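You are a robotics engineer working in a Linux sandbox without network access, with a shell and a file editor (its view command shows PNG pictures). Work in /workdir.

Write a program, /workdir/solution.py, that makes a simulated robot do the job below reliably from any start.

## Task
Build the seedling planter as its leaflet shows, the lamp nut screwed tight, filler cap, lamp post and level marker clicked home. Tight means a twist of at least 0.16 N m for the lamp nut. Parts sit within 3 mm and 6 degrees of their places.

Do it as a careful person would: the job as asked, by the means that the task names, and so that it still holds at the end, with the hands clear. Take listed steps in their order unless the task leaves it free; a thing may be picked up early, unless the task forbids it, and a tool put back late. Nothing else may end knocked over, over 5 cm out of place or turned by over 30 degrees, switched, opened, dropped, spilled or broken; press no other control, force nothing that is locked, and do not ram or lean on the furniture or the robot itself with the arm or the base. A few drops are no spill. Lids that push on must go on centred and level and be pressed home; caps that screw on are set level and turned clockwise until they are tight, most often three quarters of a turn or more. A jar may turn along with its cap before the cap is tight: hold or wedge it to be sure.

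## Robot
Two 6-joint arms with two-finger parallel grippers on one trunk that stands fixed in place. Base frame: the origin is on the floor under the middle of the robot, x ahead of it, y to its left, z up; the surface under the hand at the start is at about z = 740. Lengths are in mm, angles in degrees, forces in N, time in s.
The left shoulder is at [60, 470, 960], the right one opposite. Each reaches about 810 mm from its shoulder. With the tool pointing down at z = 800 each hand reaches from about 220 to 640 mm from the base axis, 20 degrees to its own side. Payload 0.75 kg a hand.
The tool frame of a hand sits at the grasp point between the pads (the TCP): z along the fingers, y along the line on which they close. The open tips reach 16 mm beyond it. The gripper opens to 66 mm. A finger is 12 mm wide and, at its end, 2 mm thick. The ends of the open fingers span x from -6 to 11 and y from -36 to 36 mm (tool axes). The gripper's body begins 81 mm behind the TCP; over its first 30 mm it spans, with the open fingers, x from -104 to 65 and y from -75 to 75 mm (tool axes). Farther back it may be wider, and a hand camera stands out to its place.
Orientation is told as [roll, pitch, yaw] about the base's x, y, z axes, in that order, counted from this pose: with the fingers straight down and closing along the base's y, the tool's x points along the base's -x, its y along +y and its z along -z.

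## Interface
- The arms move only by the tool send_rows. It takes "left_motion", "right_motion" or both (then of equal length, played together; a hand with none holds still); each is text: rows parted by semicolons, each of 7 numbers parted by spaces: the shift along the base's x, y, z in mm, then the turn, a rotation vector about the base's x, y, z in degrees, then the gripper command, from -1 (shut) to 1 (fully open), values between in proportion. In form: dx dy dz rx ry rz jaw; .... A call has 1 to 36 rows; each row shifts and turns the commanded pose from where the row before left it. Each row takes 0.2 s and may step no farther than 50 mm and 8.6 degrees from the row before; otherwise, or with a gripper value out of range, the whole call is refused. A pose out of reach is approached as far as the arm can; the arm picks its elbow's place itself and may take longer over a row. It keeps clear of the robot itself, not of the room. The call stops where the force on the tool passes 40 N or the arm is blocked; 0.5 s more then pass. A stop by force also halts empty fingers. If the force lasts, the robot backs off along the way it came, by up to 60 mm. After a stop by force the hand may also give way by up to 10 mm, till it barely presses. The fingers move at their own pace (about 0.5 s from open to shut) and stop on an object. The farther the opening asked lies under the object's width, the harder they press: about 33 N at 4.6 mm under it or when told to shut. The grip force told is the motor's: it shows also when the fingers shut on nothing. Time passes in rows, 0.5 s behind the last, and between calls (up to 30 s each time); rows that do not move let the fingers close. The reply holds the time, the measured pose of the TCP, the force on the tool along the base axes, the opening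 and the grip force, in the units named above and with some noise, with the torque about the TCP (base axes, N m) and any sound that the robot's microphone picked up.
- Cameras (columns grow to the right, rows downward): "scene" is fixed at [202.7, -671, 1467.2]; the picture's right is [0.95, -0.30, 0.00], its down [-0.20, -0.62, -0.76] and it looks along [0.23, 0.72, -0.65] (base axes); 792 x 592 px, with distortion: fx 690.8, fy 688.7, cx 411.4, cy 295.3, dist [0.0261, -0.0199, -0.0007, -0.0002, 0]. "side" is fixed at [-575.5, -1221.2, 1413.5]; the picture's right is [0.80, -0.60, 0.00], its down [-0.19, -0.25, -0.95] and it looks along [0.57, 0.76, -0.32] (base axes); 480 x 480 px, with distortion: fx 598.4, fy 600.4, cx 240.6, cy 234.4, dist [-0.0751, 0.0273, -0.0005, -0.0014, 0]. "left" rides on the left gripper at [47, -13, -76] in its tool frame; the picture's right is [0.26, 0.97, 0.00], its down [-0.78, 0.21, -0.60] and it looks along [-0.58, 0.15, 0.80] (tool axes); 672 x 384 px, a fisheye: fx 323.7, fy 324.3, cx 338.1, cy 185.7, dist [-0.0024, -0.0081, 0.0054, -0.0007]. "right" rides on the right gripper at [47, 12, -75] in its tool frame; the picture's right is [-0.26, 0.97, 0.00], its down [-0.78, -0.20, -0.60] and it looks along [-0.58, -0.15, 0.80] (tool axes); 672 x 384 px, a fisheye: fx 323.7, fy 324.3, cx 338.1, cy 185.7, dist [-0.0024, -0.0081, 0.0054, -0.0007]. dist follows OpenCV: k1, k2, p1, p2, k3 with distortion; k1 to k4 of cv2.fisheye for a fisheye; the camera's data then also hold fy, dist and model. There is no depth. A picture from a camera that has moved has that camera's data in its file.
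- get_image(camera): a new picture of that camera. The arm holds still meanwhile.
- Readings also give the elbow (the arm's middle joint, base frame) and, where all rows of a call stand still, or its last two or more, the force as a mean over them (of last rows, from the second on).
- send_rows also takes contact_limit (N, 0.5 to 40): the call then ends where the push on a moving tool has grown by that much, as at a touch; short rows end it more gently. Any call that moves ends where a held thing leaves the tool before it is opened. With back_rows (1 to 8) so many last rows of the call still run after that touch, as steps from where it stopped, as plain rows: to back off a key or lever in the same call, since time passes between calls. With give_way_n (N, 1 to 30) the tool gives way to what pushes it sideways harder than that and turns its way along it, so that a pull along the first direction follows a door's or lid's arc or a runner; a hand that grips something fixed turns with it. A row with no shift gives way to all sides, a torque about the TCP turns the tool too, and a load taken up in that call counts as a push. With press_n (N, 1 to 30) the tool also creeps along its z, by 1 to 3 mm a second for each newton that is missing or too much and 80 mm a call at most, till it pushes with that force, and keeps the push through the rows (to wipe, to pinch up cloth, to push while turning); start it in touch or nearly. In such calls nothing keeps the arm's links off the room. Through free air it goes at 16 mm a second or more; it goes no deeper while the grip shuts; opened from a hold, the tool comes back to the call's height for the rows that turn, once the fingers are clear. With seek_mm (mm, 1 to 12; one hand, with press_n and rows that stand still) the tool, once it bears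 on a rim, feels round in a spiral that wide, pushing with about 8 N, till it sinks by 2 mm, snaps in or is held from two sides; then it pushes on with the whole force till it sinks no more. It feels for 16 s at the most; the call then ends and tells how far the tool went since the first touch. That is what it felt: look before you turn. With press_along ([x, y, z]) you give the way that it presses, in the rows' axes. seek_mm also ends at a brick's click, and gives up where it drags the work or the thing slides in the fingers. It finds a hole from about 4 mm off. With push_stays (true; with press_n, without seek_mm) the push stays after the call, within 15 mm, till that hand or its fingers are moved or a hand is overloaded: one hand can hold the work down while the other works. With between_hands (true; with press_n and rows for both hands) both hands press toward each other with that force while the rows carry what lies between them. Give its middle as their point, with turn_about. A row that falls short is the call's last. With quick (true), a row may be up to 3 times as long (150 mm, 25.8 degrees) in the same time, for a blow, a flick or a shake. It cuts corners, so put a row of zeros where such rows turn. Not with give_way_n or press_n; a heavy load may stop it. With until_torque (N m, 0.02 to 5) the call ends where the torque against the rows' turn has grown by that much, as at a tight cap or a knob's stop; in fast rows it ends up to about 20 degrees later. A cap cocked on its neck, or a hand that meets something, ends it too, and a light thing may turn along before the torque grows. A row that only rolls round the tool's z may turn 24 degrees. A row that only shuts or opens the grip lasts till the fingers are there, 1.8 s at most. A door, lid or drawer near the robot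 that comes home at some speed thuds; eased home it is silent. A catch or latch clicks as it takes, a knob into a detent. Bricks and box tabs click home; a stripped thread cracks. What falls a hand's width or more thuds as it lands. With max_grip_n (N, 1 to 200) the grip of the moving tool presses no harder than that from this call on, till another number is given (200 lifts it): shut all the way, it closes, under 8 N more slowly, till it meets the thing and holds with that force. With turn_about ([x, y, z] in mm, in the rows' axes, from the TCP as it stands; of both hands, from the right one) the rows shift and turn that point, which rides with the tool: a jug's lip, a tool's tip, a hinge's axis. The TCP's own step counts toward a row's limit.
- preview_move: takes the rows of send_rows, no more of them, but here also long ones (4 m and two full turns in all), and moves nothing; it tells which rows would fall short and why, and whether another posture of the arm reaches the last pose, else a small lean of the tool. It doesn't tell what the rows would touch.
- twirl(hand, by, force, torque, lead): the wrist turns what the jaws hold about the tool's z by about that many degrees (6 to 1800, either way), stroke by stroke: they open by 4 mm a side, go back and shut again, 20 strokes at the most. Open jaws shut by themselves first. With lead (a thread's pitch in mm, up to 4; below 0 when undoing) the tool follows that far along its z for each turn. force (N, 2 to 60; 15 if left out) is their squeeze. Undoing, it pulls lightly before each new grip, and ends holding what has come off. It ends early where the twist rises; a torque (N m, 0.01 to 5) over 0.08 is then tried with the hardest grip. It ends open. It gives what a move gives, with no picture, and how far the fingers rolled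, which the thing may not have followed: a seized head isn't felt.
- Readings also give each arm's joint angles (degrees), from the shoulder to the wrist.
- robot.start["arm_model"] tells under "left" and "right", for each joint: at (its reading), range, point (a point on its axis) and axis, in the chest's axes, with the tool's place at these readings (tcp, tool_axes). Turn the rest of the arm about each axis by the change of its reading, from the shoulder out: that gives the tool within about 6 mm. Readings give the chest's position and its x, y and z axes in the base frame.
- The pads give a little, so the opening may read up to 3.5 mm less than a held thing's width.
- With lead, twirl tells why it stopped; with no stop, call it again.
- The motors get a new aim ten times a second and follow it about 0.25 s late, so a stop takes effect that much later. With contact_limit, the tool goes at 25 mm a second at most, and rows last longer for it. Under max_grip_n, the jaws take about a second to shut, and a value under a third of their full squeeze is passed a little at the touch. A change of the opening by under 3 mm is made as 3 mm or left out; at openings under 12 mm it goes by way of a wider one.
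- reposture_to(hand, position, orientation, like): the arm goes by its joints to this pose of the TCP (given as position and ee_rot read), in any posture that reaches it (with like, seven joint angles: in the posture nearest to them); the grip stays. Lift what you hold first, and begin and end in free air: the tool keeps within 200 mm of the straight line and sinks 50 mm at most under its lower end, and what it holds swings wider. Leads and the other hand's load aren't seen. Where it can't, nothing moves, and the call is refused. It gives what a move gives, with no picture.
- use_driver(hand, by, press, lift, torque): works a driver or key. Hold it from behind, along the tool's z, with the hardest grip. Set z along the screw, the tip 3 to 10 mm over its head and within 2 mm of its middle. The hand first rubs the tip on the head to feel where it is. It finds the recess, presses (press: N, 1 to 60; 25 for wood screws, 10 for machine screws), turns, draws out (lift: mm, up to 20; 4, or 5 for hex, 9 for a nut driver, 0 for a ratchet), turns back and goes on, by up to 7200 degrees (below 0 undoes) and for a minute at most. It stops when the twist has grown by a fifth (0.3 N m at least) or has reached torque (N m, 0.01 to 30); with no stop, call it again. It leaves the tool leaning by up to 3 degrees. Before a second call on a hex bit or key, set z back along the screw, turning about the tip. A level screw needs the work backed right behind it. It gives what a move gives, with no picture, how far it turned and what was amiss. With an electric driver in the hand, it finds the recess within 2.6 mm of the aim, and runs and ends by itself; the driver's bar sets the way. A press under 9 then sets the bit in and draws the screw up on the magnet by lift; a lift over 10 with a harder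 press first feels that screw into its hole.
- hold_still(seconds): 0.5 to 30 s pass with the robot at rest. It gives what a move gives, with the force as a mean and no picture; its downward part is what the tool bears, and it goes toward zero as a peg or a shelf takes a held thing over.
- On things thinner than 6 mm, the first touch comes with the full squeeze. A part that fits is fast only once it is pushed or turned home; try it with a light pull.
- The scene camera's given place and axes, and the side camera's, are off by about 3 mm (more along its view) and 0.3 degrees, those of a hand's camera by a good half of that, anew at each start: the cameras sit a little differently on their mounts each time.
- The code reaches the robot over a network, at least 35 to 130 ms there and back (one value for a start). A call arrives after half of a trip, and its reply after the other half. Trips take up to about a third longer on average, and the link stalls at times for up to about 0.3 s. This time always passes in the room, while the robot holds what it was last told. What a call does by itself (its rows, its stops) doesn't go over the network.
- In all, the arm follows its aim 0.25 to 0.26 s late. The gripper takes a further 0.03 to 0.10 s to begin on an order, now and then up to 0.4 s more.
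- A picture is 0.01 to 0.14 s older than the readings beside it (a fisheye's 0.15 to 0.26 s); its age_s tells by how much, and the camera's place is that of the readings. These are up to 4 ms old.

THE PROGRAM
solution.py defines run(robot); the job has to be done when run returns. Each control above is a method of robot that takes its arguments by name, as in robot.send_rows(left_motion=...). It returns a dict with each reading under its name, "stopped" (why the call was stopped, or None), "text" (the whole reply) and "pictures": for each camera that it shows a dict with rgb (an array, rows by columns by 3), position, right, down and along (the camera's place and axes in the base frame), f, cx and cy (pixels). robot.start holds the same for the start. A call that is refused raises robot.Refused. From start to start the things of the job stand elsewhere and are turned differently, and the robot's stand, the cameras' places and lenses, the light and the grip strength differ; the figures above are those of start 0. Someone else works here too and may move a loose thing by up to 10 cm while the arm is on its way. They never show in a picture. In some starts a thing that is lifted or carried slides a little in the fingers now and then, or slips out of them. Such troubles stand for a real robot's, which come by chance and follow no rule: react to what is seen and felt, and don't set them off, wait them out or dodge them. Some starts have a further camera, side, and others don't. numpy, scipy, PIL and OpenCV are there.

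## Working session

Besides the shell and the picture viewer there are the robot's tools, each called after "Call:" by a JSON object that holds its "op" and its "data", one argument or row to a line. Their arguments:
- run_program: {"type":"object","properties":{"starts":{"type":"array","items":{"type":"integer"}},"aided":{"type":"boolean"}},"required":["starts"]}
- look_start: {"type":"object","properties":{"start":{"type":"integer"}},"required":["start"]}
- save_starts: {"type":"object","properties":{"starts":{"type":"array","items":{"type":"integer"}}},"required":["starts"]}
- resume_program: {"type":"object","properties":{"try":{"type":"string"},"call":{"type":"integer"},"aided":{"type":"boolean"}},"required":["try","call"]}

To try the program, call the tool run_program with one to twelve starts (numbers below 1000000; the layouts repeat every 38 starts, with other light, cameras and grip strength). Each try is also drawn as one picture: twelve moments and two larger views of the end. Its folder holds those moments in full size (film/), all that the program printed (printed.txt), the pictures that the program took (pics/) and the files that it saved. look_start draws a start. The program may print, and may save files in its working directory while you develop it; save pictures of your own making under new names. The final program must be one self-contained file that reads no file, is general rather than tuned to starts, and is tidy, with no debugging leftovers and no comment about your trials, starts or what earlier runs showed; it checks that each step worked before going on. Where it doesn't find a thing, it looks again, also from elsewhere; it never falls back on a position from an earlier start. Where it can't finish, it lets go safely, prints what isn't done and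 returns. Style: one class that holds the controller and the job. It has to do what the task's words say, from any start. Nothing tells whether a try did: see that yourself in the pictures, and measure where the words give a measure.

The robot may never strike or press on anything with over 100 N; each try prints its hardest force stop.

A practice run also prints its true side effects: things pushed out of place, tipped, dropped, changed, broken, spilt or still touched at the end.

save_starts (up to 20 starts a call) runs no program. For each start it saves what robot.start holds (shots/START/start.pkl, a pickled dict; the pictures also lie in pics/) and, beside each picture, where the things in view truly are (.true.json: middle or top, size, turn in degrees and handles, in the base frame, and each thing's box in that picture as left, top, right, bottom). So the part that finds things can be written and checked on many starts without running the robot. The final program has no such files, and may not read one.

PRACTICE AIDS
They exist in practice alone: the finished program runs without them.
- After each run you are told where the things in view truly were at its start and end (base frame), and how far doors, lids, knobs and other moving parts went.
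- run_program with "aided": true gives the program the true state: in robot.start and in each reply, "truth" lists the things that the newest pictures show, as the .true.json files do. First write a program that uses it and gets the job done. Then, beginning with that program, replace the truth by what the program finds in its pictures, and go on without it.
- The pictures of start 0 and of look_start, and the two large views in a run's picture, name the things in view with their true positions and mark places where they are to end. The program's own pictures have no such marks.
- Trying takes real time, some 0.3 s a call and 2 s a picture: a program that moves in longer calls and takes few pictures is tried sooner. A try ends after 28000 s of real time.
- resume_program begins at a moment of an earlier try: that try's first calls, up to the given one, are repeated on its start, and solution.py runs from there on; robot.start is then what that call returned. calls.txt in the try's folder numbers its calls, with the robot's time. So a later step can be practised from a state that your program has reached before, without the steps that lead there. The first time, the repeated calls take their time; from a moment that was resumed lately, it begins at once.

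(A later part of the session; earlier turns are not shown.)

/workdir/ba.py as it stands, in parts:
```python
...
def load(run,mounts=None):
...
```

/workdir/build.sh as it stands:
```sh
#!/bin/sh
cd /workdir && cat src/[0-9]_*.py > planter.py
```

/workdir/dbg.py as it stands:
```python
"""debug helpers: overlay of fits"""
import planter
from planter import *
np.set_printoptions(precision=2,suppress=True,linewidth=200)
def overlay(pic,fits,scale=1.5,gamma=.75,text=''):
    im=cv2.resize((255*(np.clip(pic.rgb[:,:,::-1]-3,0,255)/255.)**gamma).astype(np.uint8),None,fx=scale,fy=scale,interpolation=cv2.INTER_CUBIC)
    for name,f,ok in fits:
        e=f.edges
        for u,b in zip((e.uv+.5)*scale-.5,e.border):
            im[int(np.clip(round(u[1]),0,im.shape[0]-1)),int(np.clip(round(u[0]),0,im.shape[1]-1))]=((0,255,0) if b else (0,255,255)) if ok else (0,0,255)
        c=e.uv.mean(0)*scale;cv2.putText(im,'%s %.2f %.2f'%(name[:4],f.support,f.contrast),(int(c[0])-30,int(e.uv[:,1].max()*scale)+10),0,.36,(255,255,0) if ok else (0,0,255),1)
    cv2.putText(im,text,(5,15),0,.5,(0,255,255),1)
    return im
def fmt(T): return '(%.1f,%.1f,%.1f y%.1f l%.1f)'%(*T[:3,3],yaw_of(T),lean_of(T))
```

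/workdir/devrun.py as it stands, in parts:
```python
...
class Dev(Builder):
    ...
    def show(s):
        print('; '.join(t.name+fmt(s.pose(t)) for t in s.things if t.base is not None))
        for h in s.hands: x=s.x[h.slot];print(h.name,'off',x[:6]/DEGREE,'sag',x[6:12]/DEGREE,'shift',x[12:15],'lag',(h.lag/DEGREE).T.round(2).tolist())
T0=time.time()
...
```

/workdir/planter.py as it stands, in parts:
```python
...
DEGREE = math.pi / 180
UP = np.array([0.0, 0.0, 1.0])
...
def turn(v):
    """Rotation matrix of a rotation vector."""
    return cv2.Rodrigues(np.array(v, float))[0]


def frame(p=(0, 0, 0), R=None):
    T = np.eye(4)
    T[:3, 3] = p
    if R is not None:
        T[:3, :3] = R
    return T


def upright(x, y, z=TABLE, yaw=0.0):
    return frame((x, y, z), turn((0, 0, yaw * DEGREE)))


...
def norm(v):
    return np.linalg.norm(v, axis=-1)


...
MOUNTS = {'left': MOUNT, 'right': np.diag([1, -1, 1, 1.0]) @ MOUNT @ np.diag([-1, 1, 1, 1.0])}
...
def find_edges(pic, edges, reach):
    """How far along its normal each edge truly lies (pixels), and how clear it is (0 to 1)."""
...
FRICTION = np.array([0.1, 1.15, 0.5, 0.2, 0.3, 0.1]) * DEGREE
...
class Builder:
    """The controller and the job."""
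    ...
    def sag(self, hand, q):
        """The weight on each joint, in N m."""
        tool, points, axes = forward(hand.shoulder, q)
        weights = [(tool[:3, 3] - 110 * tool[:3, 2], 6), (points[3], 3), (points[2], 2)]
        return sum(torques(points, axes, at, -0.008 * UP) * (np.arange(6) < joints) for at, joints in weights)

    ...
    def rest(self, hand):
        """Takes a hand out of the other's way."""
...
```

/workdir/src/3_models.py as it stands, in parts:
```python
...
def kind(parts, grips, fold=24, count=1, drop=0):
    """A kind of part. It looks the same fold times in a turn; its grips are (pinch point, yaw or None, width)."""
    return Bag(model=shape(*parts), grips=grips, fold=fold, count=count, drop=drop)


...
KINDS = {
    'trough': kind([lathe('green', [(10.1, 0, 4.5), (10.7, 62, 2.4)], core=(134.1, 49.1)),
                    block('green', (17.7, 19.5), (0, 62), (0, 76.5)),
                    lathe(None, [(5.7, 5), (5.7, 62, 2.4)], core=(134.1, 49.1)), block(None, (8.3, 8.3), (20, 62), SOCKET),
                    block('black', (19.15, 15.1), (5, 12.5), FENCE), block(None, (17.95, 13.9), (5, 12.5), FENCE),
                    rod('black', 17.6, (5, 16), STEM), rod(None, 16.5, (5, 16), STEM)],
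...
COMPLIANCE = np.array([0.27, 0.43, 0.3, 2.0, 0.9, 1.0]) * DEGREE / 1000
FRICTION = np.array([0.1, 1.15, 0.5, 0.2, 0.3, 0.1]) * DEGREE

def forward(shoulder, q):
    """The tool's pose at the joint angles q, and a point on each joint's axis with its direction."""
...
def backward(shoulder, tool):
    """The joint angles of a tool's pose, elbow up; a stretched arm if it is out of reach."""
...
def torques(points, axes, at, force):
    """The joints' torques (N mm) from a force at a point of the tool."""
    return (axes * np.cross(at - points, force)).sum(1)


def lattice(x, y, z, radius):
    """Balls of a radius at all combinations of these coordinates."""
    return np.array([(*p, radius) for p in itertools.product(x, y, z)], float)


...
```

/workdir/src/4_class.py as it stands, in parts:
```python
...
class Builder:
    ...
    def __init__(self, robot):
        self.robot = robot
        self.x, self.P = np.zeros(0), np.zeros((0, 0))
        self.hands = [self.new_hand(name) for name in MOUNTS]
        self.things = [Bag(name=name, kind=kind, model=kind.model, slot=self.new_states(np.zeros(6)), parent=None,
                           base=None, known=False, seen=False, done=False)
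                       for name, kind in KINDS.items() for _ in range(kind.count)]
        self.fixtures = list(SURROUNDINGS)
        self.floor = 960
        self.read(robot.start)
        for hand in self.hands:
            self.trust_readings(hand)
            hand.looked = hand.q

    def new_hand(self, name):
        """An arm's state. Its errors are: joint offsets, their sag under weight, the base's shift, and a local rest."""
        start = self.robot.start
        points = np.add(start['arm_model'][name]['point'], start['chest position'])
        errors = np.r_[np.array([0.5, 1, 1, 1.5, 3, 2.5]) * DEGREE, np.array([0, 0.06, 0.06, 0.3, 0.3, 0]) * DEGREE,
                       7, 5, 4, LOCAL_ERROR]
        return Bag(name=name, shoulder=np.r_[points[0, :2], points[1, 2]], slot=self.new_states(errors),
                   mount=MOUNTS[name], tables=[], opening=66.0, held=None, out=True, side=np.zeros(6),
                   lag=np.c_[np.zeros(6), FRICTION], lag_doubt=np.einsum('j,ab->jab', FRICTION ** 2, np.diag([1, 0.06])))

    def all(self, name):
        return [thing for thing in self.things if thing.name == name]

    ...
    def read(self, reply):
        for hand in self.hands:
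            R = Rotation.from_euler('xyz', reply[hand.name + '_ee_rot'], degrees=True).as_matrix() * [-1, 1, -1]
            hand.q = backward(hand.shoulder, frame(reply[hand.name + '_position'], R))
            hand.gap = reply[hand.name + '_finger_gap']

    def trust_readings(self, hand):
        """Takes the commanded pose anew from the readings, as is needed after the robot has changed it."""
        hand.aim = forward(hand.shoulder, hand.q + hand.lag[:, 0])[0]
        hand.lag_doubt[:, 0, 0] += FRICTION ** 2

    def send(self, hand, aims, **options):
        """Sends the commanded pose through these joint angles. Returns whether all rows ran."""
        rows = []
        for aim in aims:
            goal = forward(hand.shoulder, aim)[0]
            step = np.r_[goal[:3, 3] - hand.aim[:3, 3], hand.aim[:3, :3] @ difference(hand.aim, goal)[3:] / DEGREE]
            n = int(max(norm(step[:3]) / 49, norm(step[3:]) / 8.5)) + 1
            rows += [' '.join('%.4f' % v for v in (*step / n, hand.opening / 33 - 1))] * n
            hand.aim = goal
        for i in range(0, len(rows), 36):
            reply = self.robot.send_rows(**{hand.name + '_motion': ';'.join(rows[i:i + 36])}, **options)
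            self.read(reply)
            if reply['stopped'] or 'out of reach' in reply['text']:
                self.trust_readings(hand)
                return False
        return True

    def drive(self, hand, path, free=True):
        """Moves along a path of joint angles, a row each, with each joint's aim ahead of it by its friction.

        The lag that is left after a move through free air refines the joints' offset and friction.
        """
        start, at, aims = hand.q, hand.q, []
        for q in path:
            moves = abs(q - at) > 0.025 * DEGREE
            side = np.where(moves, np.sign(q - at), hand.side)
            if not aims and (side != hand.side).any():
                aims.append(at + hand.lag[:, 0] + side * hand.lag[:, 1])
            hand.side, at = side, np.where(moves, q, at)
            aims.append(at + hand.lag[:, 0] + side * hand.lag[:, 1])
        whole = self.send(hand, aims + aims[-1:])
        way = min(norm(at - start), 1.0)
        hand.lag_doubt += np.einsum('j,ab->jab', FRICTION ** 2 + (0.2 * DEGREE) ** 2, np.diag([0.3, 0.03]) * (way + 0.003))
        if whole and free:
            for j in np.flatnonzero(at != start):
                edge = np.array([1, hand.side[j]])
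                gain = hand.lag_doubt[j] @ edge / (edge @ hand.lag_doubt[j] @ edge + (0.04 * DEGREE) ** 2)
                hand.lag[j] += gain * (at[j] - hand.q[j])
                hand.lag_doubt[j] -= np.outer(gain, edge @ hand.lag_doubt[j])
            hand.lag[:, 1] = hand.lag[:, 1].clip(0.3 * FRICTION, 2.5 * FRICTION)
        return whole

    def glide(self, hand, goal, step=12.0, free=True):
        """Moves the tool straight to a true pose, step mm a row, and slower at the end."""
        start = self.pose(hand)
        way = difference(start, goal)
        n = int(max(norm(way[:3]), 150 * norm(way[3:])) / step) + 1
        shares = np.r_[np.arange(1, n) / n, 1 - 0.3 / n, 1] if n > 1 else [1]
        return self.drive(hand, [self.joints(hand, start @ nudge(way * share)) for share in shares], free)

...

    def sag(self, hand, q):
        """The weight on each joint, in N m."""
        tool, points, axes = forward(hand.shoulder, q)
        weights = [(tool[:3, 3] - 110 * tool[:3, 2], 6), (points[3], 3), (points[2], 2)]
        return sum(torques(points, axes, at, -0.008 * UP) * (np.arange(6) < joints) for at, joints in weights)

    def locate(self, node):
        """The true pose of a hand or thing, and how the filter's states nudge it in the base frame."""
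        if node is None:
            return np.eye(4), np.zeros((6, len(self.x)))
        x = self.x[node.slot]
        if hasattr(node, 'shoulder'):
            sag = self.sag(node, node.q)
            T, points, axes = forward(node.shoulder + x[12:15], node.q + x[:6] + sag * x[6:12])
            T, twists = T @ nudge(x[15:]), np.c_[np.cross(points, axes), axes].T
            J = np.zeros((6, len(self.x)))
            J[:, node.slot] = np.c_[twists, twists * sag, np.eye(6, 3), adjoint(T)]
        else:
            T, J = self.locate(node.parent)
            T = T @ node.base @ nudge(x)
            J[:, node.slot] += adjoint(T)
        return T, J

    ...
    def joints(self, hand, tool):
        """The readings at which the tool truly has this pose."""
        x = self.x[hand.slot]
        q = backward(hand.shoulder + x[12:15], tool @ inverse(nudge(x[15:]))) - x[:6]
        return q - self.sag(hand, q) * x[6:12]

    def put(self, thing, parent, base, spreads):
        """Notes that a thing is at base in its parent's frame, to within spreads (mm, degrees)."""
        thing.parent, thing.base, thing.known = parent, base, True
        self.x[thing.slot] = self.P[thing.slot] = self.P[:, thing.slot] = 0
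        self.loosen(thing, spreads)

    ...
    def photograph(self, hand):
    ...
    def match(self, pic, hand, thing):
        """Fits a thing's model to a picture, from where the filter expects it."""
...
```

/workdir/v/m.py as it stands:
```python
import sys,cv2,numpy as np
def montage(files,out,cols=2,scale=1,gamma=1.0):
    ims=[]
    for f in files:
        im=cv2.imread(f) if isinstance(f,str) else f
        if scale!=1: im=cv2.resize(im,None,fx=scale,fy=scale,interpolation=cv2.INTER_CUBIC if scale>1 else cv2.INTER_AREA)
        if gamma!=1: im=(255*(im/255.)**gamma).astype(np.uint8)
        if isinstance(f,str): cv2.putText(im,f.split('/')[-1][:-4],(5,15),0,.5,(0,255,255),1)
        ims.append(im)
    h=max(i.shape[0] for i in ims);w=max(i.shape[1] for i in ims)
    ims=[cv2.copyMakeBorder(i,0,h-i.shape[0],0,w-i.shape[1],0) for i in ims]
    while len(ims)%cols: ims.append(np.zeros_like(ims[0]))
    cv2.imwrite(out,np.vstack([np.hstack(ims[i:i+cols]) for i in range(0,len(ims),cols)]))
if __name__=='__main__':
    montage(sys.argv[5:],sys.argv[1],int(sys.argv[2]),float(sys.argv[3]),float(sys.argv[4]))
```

```bash
cd /workdir && cut -c1-170 runs/007_start1/printed.txt | head -48; wc -l planter.py; python v/m.py v/a.png 3 .66 1 runs/007_start1/ov/0{05,07,09,11,13,24,26,28,30}.jpg 2>/dev/null || ls runs/007_start1/ov
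```

```text
#2  look l  +deck +pump +pot +pot +plug +float +cap +nut +marker
#4  look r  +trough +head +post +dome
#5    drive l 10 mv [ 28.9 -30.4  46.2   0.3 -18.9  28. ] err [ 0.42 -0.75 -0.33 -0.18  0.86  0.55] tcp [-1.6  1.5  4.7] 
#6    drive r 7 mv [ -0.   16.4 -11.    0.6  -8.1   1.7] err [-0.   -0.16  1.45  0.22 -0.91 -0.13] tcp [-1.8 -1.2 -6.2] 
#7  look r 
#8    drive r 6 mv [  2.3  -0.9  -2.7 -12.4  -5.4   3. ] err [ 0.04  0.2  -0.79 -0.36 -0.04  0.03] tcp [2.2 1.8 3. ] 
#9  look r 
#10    drive r 8 mv [-21.3  -7.6  16.4  12.7   0.6  -1.9] err [ 0.1  -0.09  0.09 -0.36  0.89  0.  ] tcp [-2.7 -2.2  0.3] 
#11  look r  +dome +dome
#12    drive r 7 mv [ -7.5  -3.5   2.7 -10.8 -10.2  -5.3] err [-0.18  0.28 -0.25  0.39  0.13 -0.21] tcp [ 0.6 -0.1 -1.4] 
#13  look r 
#14    drive r 9 mv [  4.7 -24.3  37.7  10.8  -3.4  22.9] err [ 0.34 -1.22 -0.22 -0.4   0.48  0.7 ] tcp [-1.   0.3  8.6] 
#15  look r 
#16    drive r 9 mv [-19.3 -21.5  18.2   0.5   4.3 -59.9] err [-0.83  0.06 -0.92  1.28  1.   -0.92] tcp [0.8 1.  4.5] 
#17    drive l 12 mv [-32.7  47.  -49.9   0.2   3.2   7.4] err [ 0.01  0.97  0.9  -0.36 -0.72 -0.15] tcp [ -1.9   0.2 -12.7] 
#18  look l  +pot +plug
#19    drive l 6 mv [  7.9  -8.3   7.4  -0.9 -15.5   8.4] err [-0.07  0.88  0.48 -0.61 -0.76  0.35] tcp [-0.8 -2.4 -9.7] 
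#20  look l  +pot
#21    drive l 8 mv [15.6  0.7  0.1  1.8 13.6 -5.2] err [-0.09 -0.21  0.43  0.09 -0.21  0.13] tcp [-1.4  0.1 -0.6] 
#22  look l  +plug +plug
#23    drive l 9 mv [ 17.7  28.4 -48.3  -0.   19.8  -2.6] err [-0.05  0.32 -0.51  0.16  0.4  -0.38] tcp [ 0.1  0.1 -0.4] 
#24  look l 
#25    drive l 9 mv [  1.8 -36.   58.3  -0.4  -7.5   2.2] err [ 0.22 -0.54 -0.51 -0.02  0.01 -0.2 ] tcp [2.3 1.3 5.6] 
#26  look l 
#27    drive l 13 mv [-52.9   0.9  -5.5   0.3  -9.3   7.6] err [-0.05  0.09 -0.43 -0.08  0.27  0.16] tcp [ 0.1 -1.2  1.6] 
#28  look l !dome[] d=
#29    drive l 12 mv [ -3.1  14.  -13.6  13.2  -8.3 -66.5] err [-0.5  -0.09  0.71  0.86 -0.74 -0.15] tcp [-1.7 -1.1 -2.3] 
#30  look l !dome[] d=
#31    drive l 10 mv [ 32.2  -9.8  18.7 -25.1 -29.5  81.2] err [ 0.24  0.56 -0.2  -1.46  0.7   0.68] tcp [-1.3 -0.9 -4.4] 
#32  look l !dome[] d=
#33    drive l 13 mv [  2.  -19.7  13.5  12.6  34.   55.3] err [ 0.57  0.03 -1.25 -0.36  1.69  0.29] tcp [0.8 2.  6.1] 
#34  look l !dome[] d=
#35    drive l 20 mv [  -9.2   19.9  -24.7    0.3    4.2 -129. ] err [-0.61 -0.12  0.49  1.64 -1.2  -0.86] tcp [ 2.3 -0.4 -1.4] 
#36  look l !dome[] d=
#37    drive l 12 mv [ 23.4  14.5 -15.9  -9.8 -10.4  85.5] err [ 0.02  0.52 -0.18 -0.9   0.38  0.04] tcp [-0.9 -2.6 -3.8] 
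#38  look l !dome[] d=
#39    drive l 15 mv [ 22.2 -32.9  39.4   9.1   5.5 100.5] err [-0.16  0.15 -0.74  0.29  2.14 -0.5 ] tcp [-3.8 -0.9  2.7] 
#40  look l !dome[] d=
#41    drive l 25 mv [ -18.6    8.3   -9.7   -0.4   -0.2 -178.4] err [-0.   -0.81  0.61  0.32 -2.09  0.04] tcp [4.1 0.7 2.8] 
#42  look l !dome[] d=
#43    drive l 12 mv [ 16.2  17.6 -17.6  -8.7 -10.4  78.7] err [ 0.16  0.59 -0.26 -1.05  0.25  0.44] tcp [ 0.8 -1.7 -3.4] 
#44  look l !dome[] d=
#45    drive l 12 mv [-22.8 -46.1  48.4   9.5   9.8 -45.8] err [ 0.35 -2.1   1.25  0.47 -0.37  0.23] tcp [-5.   4.1  2.1] 
#46    drive r 20 mv [  12.3   36.8  -34.9   13.8    0.4 -111.4] err [-0.08  2.47 -1.28 -0.31  2.05  0.5 ] tcp [ -0.5  -1.5 -11.8] 
#47  look r !dome[0.58/0.44/26] d=
#48    drive r 12 mv [ -0.3  -5.8   6.   -4.9 -17.4  59. ] err [-0.24  0.35  0.74  0.74 -1.11 -1.41] tcp [ 0.5  0.1 -5.8] 
#49  look r !dome[0.65/0.77/74] d=
#50    drive r 12 mv [ 13.   32.4 -54.4 -19.6  21.7  78.4] err [ 0.28 -1.9   3.07 -0.84 -3.13  0.66] tcp [0.8 1.1 4.3] 
1211 planter.py
002.jpg
002.pkl
004.jpg
004.pkl
007.jpg
007.pkl
009.jpg
009.pkl
011.jpg
011.pkl
013.jpg
013.pkl
015.jpg
015.pkl
018.jpg
018.pkl
020.jpg
020.pkl
022.jpg
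022.pkl
024.jpg
024.pkl
026.jpg
026.pkl
028.jpg
028.pkl
030.jpg
030.pkl
032.jpg
032.pkl
034.jpg
034.pkl
036.jpg
036.pkl
038.jpg
038.pkl
040.jpg
040.pkl
042.jpg
042.pkl
044.jpg
044.pkl
047.jpg
047.pkl
049.jpg
049.pkl
051.jpg
051.pkl
053.jpg
053.pkl
055.jpg
055.pkl
057.jpg
057.pkl
```

```bash
cd /workdir && cat > v/lag.py <<'EOF'
import sys;sys.path.insert(0,'/workdir')
from dbg import *
import pickle
from scipy.optimize import least_squares
run=sys.argv[1];st=int(run.split('start')[1])%38
log=pickle.load(open(run+'/log.pkl','rb'));s0=pickle.load(open(f'shots/{st}/start.pkl','rb'))
rd=lambda d,h:frame(d[h+'_position'],Rotation.from_euler('xyz',d[h+'_ee_rot'],degrees=True).as_matrix()*[-1,1,-1])
for k,h in enumerate(MOUNTS):
    S=np.array([60,470*(1-2*k),960.]);T0=rd(s0,h);p=np.zeros(3);R=np.eye(3);D=[]
    for l in log:
        if l['name']=='send_rows' and h+'_motion' in l['kw']:
            seq=[(p,R)]
            for r in l['kw'][h+'_motion'].split(';'):
                r=np.array(r.split(),float);p=p+r[:3];R=turn(r[3:6]*DEGREE)@R;seq.append((p,R))
            if l['r']['stopped'] or 'out of reach' in l['r']['text']: break
            Q=np.array([backward(S,frame(T0[:3,3]+a,b@T0[:3,:3])) for a,b in seq]);side=np.zeros(6)
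            for j in range(6):
                far=np.flatnonzero(abs(Q[:,j]-Q[-1,j])>2.2*FRICTION[j]+.3*DEGREE)
                side[j]=np.sign(Q[-1,j]-Q[far[-1],j]) if len(far) else 0
            q=backward(S,rd(l['r'],h));b=Builder.__new__(Builder);tau=b.sag(Bag(shoulder=S),q)
            D.append((p,R,q,side,tau,l['n']))
    def res(z):
        out=[]
        for p,R,q,side,tau,n in D:
            qa=backward(S,frame(T0[:3,3]+z[:3]+p,R@turn(z[3:6]*DEGREE)@T0[:3,:3]))
            out.append(((qa-q)/DEGREE-z[6:12]*side-z[12:18]*tau-z[18:24]*side*abs(tau))*abs(side))
        return np.r_[np.ravel(out),z[12:24]*.3]
    z=least_squares(res,np.zeros(24)).x;r=res(z)[:-12].reshape(-1,6)
    print(h,T0[:3,3],s0[h+'_ee_rot'],'p0',z[:3],'r0',z[3:6],'\n f',z[6:12],'sag',z[12:18],'f/tau',z[18:24],'rms',r.std(0))
    if len(sys.argv)>2:
        for d,x in zip(D,r): print(d[5],(d[2]/DEGREE).round(0),d[3].astype(int),x)
EOF
python v/lag.py runs/007_start1 v
```

```text
left [ 361.3  210.6 1060.3] [0.3, 0.5, -0.1] p0 [0.54 0.28 7.71] r0 [-0.6  -0.93 -0.03] 
 f [0.14 0.66 0.89 0.17 0.26 0.26] sag [-0.   -0.15 -0.1  -0.35 -0.22  0.  ] f/tau [-0.    0.06 -0.1   0.36 -0.39  0.  ] rms [0.07 0.06 0.11 0.11 0.2  0.13]
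5 [-11. -23.  36.  -0.  75. -12.] [ 1 -1  1  0 -1  1] [-0.02 -0.02  0.16 -0.   -0.26 -0.11]
17 [-44.  24. -13.  -0.  77.  -5.] [-1  1 -1  0  1  1] [-0.04  0.11 -0.17  0.   -0.1  -0.1 ]
19 [-36.  17.  -5.  -2.  61.   4.] [ 1 -1  1 -1 -1  1] [-0.    0.05 -0.16  0.16  0.22 -0.11]
21 [-20.  17.  -4.   0.  74.  -1.] [ 1  1  0  1  1 -1] [ 0.03  0.06 -0.    0.05  0.51 -0.04]
23 [ -3.  46. -53.   0.  94.  -4.] [ 1  1 -1  0  1 -1] [-0.04  0.07 -0.13  0.   -0.23  0.05]
25 [-1. 10.  5. -0. 87. -2.] [ 1 -1  1  0 -1  1] [-0.16  0.05 -0.12  0.    0.22 -0.02]
27 [-54.  11.  -1.  -0.  78.   6.] [-1  1 -1  0 -1  1] [ 0.08 -0.04  0.14  0.   -0.07  0.03]
29 [-57.  25. -14.  14.  69. -61.] [-1  1 -1  1 -1 -1] [ 0.06  0.06 -0.01  0.23  0.13 -0.17]
31 [-25.  15.   4. -13.  40.  21.] [ 1 -1  1 -1 -1  1] [ 0.11 -0.08  0.03  0.12 -0.08  0.27]
33 [-22.  -4.  17.  -0.  76.  77.] [ 1 -1  1  1  1  1] [-0.1   0.01 -0.05  0.15  0.01 -0.23]
35 [-32.  15.  -8.   2.  79. -53.] [-1  1 -1  0  1 -1] [-0.   -0.13  0.21  0.   -0.28 -0.06]
37 [ -9.  30. -24.  -9.  69.  33.] [ 1  1 -1 -1 -1  1] [ 0.1  -0.07  0.01 -0.17 -0.06  0.01]
39 [ 13.  -2.  15.   0.  76. 133.] [ 1 -1  1  1  1  1] [ 0.03  0.01  0.06 -0.19  0.03  0.12]
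41 [ -5.   5.   6.   0.  74. -46.] [-1  1 -1  0  0 -1] [-0.07 -0.05 -0.02  0.    0.   -0.03]
43 [ 11.  23. -12.  -9.  64.  33.] [ 1  1 -1 -1 -1  1] [ 0.1  -0.04 -0.01  0.06 -0.04  0.14]
45 [-11. -25.  38.   1.  73. -12.] [-1 -1  1  1  1 -1] [ 0.01 -0.06  0.09 -0.05  0.13  0.25]
right [ 337.9 -105.4 1044.1] [-0.6, 0.5, 0.0] p0 [-1.11 -0.55  9.63] r0 [ 1.03 -0.8   0.09] 
 f [ 0.13  0.72 -1.16  0.11  0.1   0.17] sag [-0.   -0.15 -0.05 -0.34 -0.18 -0.  ] f/tau [0.   0.04 0.34 0.02 0.42 0.  ] rms [0.06 0.15 0.17 0.13 0.14 0.11]
6 [ 53.  37. -35.   1.  86.  54.] [ 0  1 -1  1 -1  1] [-0.    0.12 -0.17 -0.2  -0.01  0.06]
8 [ 55.  36. -38. -12.  81.  57.] [ 1 -1 -1 -1 -1  1] [ 0.02  0.13  0.4  -0.02  0.16 -0.09]
10 [ 34.  28. -22.   0.  82.  55.] [-1 -1  1  1  1 -1] [-0.03 -0.01  0.04  0.25 -0.25  0.13]
12 [ 26.  25. -20. -10.  72.  50.] [-1 -1  1 -1 -1 -1] [ 0.05 -0.22  0.17 -0.01 -0.19  0.05]
14 [31. -0. 18.  0. 70. 74.] [ 1 -1  1  1 -1  1] [-0.06  0.22 -0.11 -0.01  0.12 -0.13]
16 [ 11. -22.  35.   2.  75.  13.] [-1 -1  1  0  1 -1] [-0.08 -0.25  0.14  0.    0.02 -0.26]
46 [ 23.  17.  -1.  16.  77. -98.] [ 1  1 -1  1  0 -1] [ 0.02 -0.24  0.04  0.04 -0.   -0.04]
48 [ 22.  11.   6.  12.  59. -41.] [ 0 -1  1 -1 -1  1] [-0.   -0.05 -0.19  0.13  0.11  0.  ]
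50 [ 36.  42. -45.  -9.  77.  38.] [ 1  1 -1 -1  1  1] [ 0.12  0.12 -0.17 -0.15  0.07  0.08]
52 [ 41.  -3.  15.  -1.  76. 123.] [ 1 -1  1  1 -1  1] [-0.05  0.1  -0.06  0.11  0.   -0.04]
54 [  4.  22. -18.   3.  86. -74.] [-1  1 -1  1  1 -1] [ 0.14 -0.06 -0.1  -0.15  0.15  0.11]
56 [  6.  22. -10.   5.  61. -14.] [ 1  0  1  1 -1  1] [ 0.04  0.   -0.   -0.1  -0.22  0.12]
```

```bash
cd /workdir && python - <<'EOF'
s=open('src/4_class.py').read()
s=s.replace('''        self.read(robot.start)
        for hand in self.hands:
            self.trust_readings(hand)''','''        self.read(robot.start)
        for hand in self.hands:
            self.reckon_aim(hand)''')
s=s.replace('''                   lag=np.c_[np.zeros(6), FRICTION], lag_doubt=np.einsum('j,ab->jab', FRICTION ** 2, np.diag([1, 0.06])))''',
'''                   lag=np.r_[-300 * COMPLIANCE, FRICTION, np.zeros(13)],
                   lag_doubt=np.diag(np.r_[120 * COMPLIANCE, 0.3 * FRICTION, LOCAL_LAG, np.zeros(7)] ** 2))''')
a=s.index('    def trust_readings');b=s.index('    def send(')
s=s[:a]+'''    def lag_terms(self, hand, q, side):
        """What the joints trail their aims by, term by term: the arm's weight, friction, a local rest, and the load."""
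        tool, points, axes = forward(hand.shoulder, q)
        load = COMPLIANCE * torques(points, axes, tool[:3, 3], UP)
        return np.c_[np.diag(weight_on_joints(hand.shoulder, q)), np.diag(side), np.eye(6), load, np.zeros((6, 6))]

    def aim_for(self, hand, q, side):
        return q + self.lag_terms(hand, q, side) @ hand.lag

    def reckon_aim(self, hand):
        """Takes the commanded pose from the readings, as is needed whenever the robot itself has set it."""
        hand.aim = forward(hand.shoulder, self.aim_for(hand, hand.q, np.zeros(6)))[0]
        hand.lag_doubt[19:] = hand.lag_doubt[:, 19:] = 0
        hand.lag_doubt[19:, 19:] = np.diag(np.repeat([7, 0.8 * DEGREE], 3) ** 2)

    def note_load(self, hand, weight):
        hand.lag[18] = weight
        hand.lag_doubt[18] = hand.lag_doubt[:, 18] = 0
        hand.lag_doubt[18, 18] = (weight / 2) ** 2

    def learn_lag(self, hand, moved, way):
        """Refines the lag's terms, and the commanded pose, by where the moved joints have come to rest."""
        kept = np.ones(25)
        kept[12:18] = math.exp(-way / 0.3 - 0.02)
        hand.lag *= kept
        hand.lag_doubt *= np.outer(kept, kept)
        hand.lag_doubt[6:18, 6:18] += np.diag(np.r_[0.06 * FRICTION, LOCAL_LAG] ** 2) * (1 - kept[12] ** 2)
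        tool, points, axes = forward(hand.shoulder, hand.q)
        by_pose = np.linalg.inv(np.c_[np.cross(axes, tool[:3, 3] - points), axes @ tool[:3, :3]].T)[moved]
        H = np.c_[self.lag_terms(hand, hand.q, hand.side)[moved, :19], -by_pose]
        noise = by_pose @ np.diag(np.repeat([0.2, 0.15 * DEGREE], 3) ** 2) @ by_pose.T + np.eye(len(H)) * (0.02 * DEGREE) ** 2
        gain = hand.lag_doubt @ H.T @ np.linalg.inv(H @ hand.lag_doubt @ H.T + noise)
        hand.lag += gain @ (backward(hand.shoulder, hand.aim) - self.aim_for(hand, hand.q, hand.side))[moved]
        hand.lag_doubt -= gain @ H @ hand.lag_doubt
        hand.aim = frame(hand.lag[19:22]) @ hand.aim @ frame(R=turn(hand.lag[22:]))
        hand.lag[19:] = 0

'''+s[b:]
s=s.replace("self.trust_readings(hand)","self.reckon_aim(hand)")
a=s.index('    def drive(');b=s.index('    def glide(')
s=s[:a]+'''    def drive(self, hand, path, free=True):
        """Moves along a path of joint angles, a row each, with each joint's aim ahead of it by its lag."""
        start, at, aims = hand.q, hand.q, []
        for q in path:
            moves = abs(q - at) > 0.025 * DEGREE
            side = np.where(moves, np.sign(q - at), hand.side)
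            if not aims and (side != hand.side).any():
                aims.append(self.aim_for(hand, at, side))
            hand.side, at = side, np.where(moves, q, at)
            aims.append(self.aim_for(hand, at, side))
        whole = self.send(hand, aims + aims[-1:])
        if whole and free and (at != start).any():
            self.learn_lag(hand, at != start, norm(at - start))
        return whole

'''+s[b:]
a=s.index('    def sag(');b=s.index('    def locate(')
s=s[:a]+s[b:]
s=s.replace("self.sag(node, node.q)","weight_on_joints(node.shoulder, node.q)").replace("self.sag(hand, q)","weight_on_joints(hand.shoulder, q)")
open('src/4_class.py','w').write(s)
s=open('src/3_models.py').read()
s=s.replace('''def lattice(''','''def weight_on_joints(shoulder, q):
    """About what the arm's own weight puts on each joint, in N m."""
    tool, points, axes = forward(shoulder, q)
    masses = [(tool[:3, 3] - 110 * tool[:3, 2], 6), (points[3], 3), (points[2], 2)]
    return sum(torques(points, axes, at, -0.008 * UP) * (np.arange(6) < joints) for at, joints in masses)


def lattice(''')
s=s.replace("FRICTION = np.array([0.1, 1.15, 0.5, 0.2, 0.3, 0.1]) * DEGREE","FRICTION = np.array([0.13, 1.1, 0.5, 0.2, 0.22, 0.18]) * DEGREE\nLOCAL_LAG = np.array([0.04, 0.12, 0.12, 0.08, 0.1, 0.06]) * DEGREE")
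open('src/3_models.py','w').write(s)
s=open('devrun.py').read()
s=s.replace("'lag',(h.lag/DEGREE).T.round(2).tolist())","'lag',(h.lag[:12]/DEGREE).round(2))")
open('devrun.py','w').write(s)
EOF
./build.sh; cat > v/replay.py <<'EOF'
"""offline re-look: usage run call... ; uses saved state before/after"""
import sys;sys.path.insert(0,'/workdir')
from devrun import *
import glob
from PIL import Image
class Fake:
    def __init__(s,run):
        s.run=run;s.log={l['n']:l for l in pickle.load(open(run+'/log.pkl','rb'))};s.n=0;s.files=sorted(glob.glob(run+'/pics/*.png'))
    def get_image(s,camera):
        l=s.log[s.n];p=dict(l['pic'][camera]);k=s.n-min(s.log)+1
        f=[f for f in s.files if int(os.path.basename(f).split('_')[0]) in (s.n,) and camera in f] or [f for f in s.files if int(os.path.basename(f).split('_')[0])==k and camera in f]
        p['rgb']=np.array(Image.open(f[0]).convert('RGB'));return {'pictures':{camera:p}}
def restore(run,n,fake=None):
    c=pickle.load(open('%s/ov/%03d.pkl'%(run,n),'rb'));b=Dev.__new__(Dev);b.__dict__.update(c['state']);b.robot=fake or Fake(run);b.robot.n=n
    for t in b.things:
        if t.model is t.kind.model: t.model=KINDS[t.name].model
        t.kind=KINDS[t.name]
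    h=[h for h in b.hands if h.name==c['h']][0];b.photograph(h)
    return b,h
def zoom(pic,uv,size=360,gain=1.5,extra=None,pad=.65):
    c=(uv.min(0)+uv.max(0))/2;h=np.ptp(uv,axis=0).max()*pad;k=size/2/h
    im=cv2.warpAffine((255*np.clip(pic.rgb[:,:,::-1]/255*gain,0,1)**.8).astype(np.uint8),np.array([[k,0,size/2-k*c[0]],[0,k,size/2-k*c[1]]]),(size,size),flags=cv2.INTER_CUBIC)
    for u in (uv-c)*k+size/2: cv2.circle(im,(int(round(u[0])),int(round(u[1]))),1,(0,0,255),-1)
    if extra is not None:
        for u in (extra-c)*k+size/2: cv2.circle(im,(int(round(u[0])),int(round(u[1]))),1,(0,255,0),-1)
    return im
EOF
ls runs/007_start1/pics | head; cat > v/t5.py <<'EOF'
import sys;sys.path.insert(0,'/workdir')
from v.replay import *
import v.m as M
run='runs/007_start1';F=Fake(run);out=[]
for n in (11,13,15,47,49,51,53,55,57):
    b,h=restore(run,n,F)
    for k,t in enumerate(b.all('dome')):
        b.put(t,None,upright(*[(331.5,-271.5),(409,-374),(560,-380.5),(746,-355)][k]),[2,2,.1,.1,.1,0])
    for t in b.all('dome'):
        f=b.match(b.pic,h,t)
        if f and f.share>.7 and len(out)<15:
            o,c=find_edges(b.pic,f.edges,4);out.append(zoom(b.pic,f.edges.uv,extra=(f.edges.uv+o[:,None]*f.edges.normal)[c>.05]));cv2.putText(out[-1],'%d %.2f'%(n,f.support),(5,15),0,.5,(0,255,255))
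M.montage(out,'v/a.png',5)
EOF
python v/t5.py
```

```text
000_left.json
000_left.png
000_right.json
000_right.png
000_scene.json
000_scene.png
000_side.json
000_side.png
001_left.json
001_left.pngTraceback (most recent call last):
  File "/workdir/v/t5.py", line 6, in <module>
    b,h=restore(run,n,F)
        ~~~~~~~^^^^^^^^^
  File "/workdir/v/replay.py", line 18, in restore
    h=[h for h in b.hands if h.name==c['h']][0];b.photograph(h)
                                                ~~~~~~~~~~~~^^^
  File "/workdir/devrun.py", line 21, in photograph
    def photograph(s,h): s.pic=super().photograph(h);s.fits=[];return s.pic
                               ~~~~~~~~~~~~~~~~~~^^^
  File "/workdir/planter.py", line 849, in photograph
    data = self.robot.get_image(camera=hand.name)['pictures'][hand.name]
           ~~~~~~~~~~~~~~~~~~~~^^^^^^^^^^^^^^^^^^
  File "/workdir/v/replay.py", line 12, in get_image
    p['rgb']=np.array(Image.open(f[0]).convert('RGB'));return {'pictures':{camera:p}}
                                 ~^^^
IndexError: list index out of range
```

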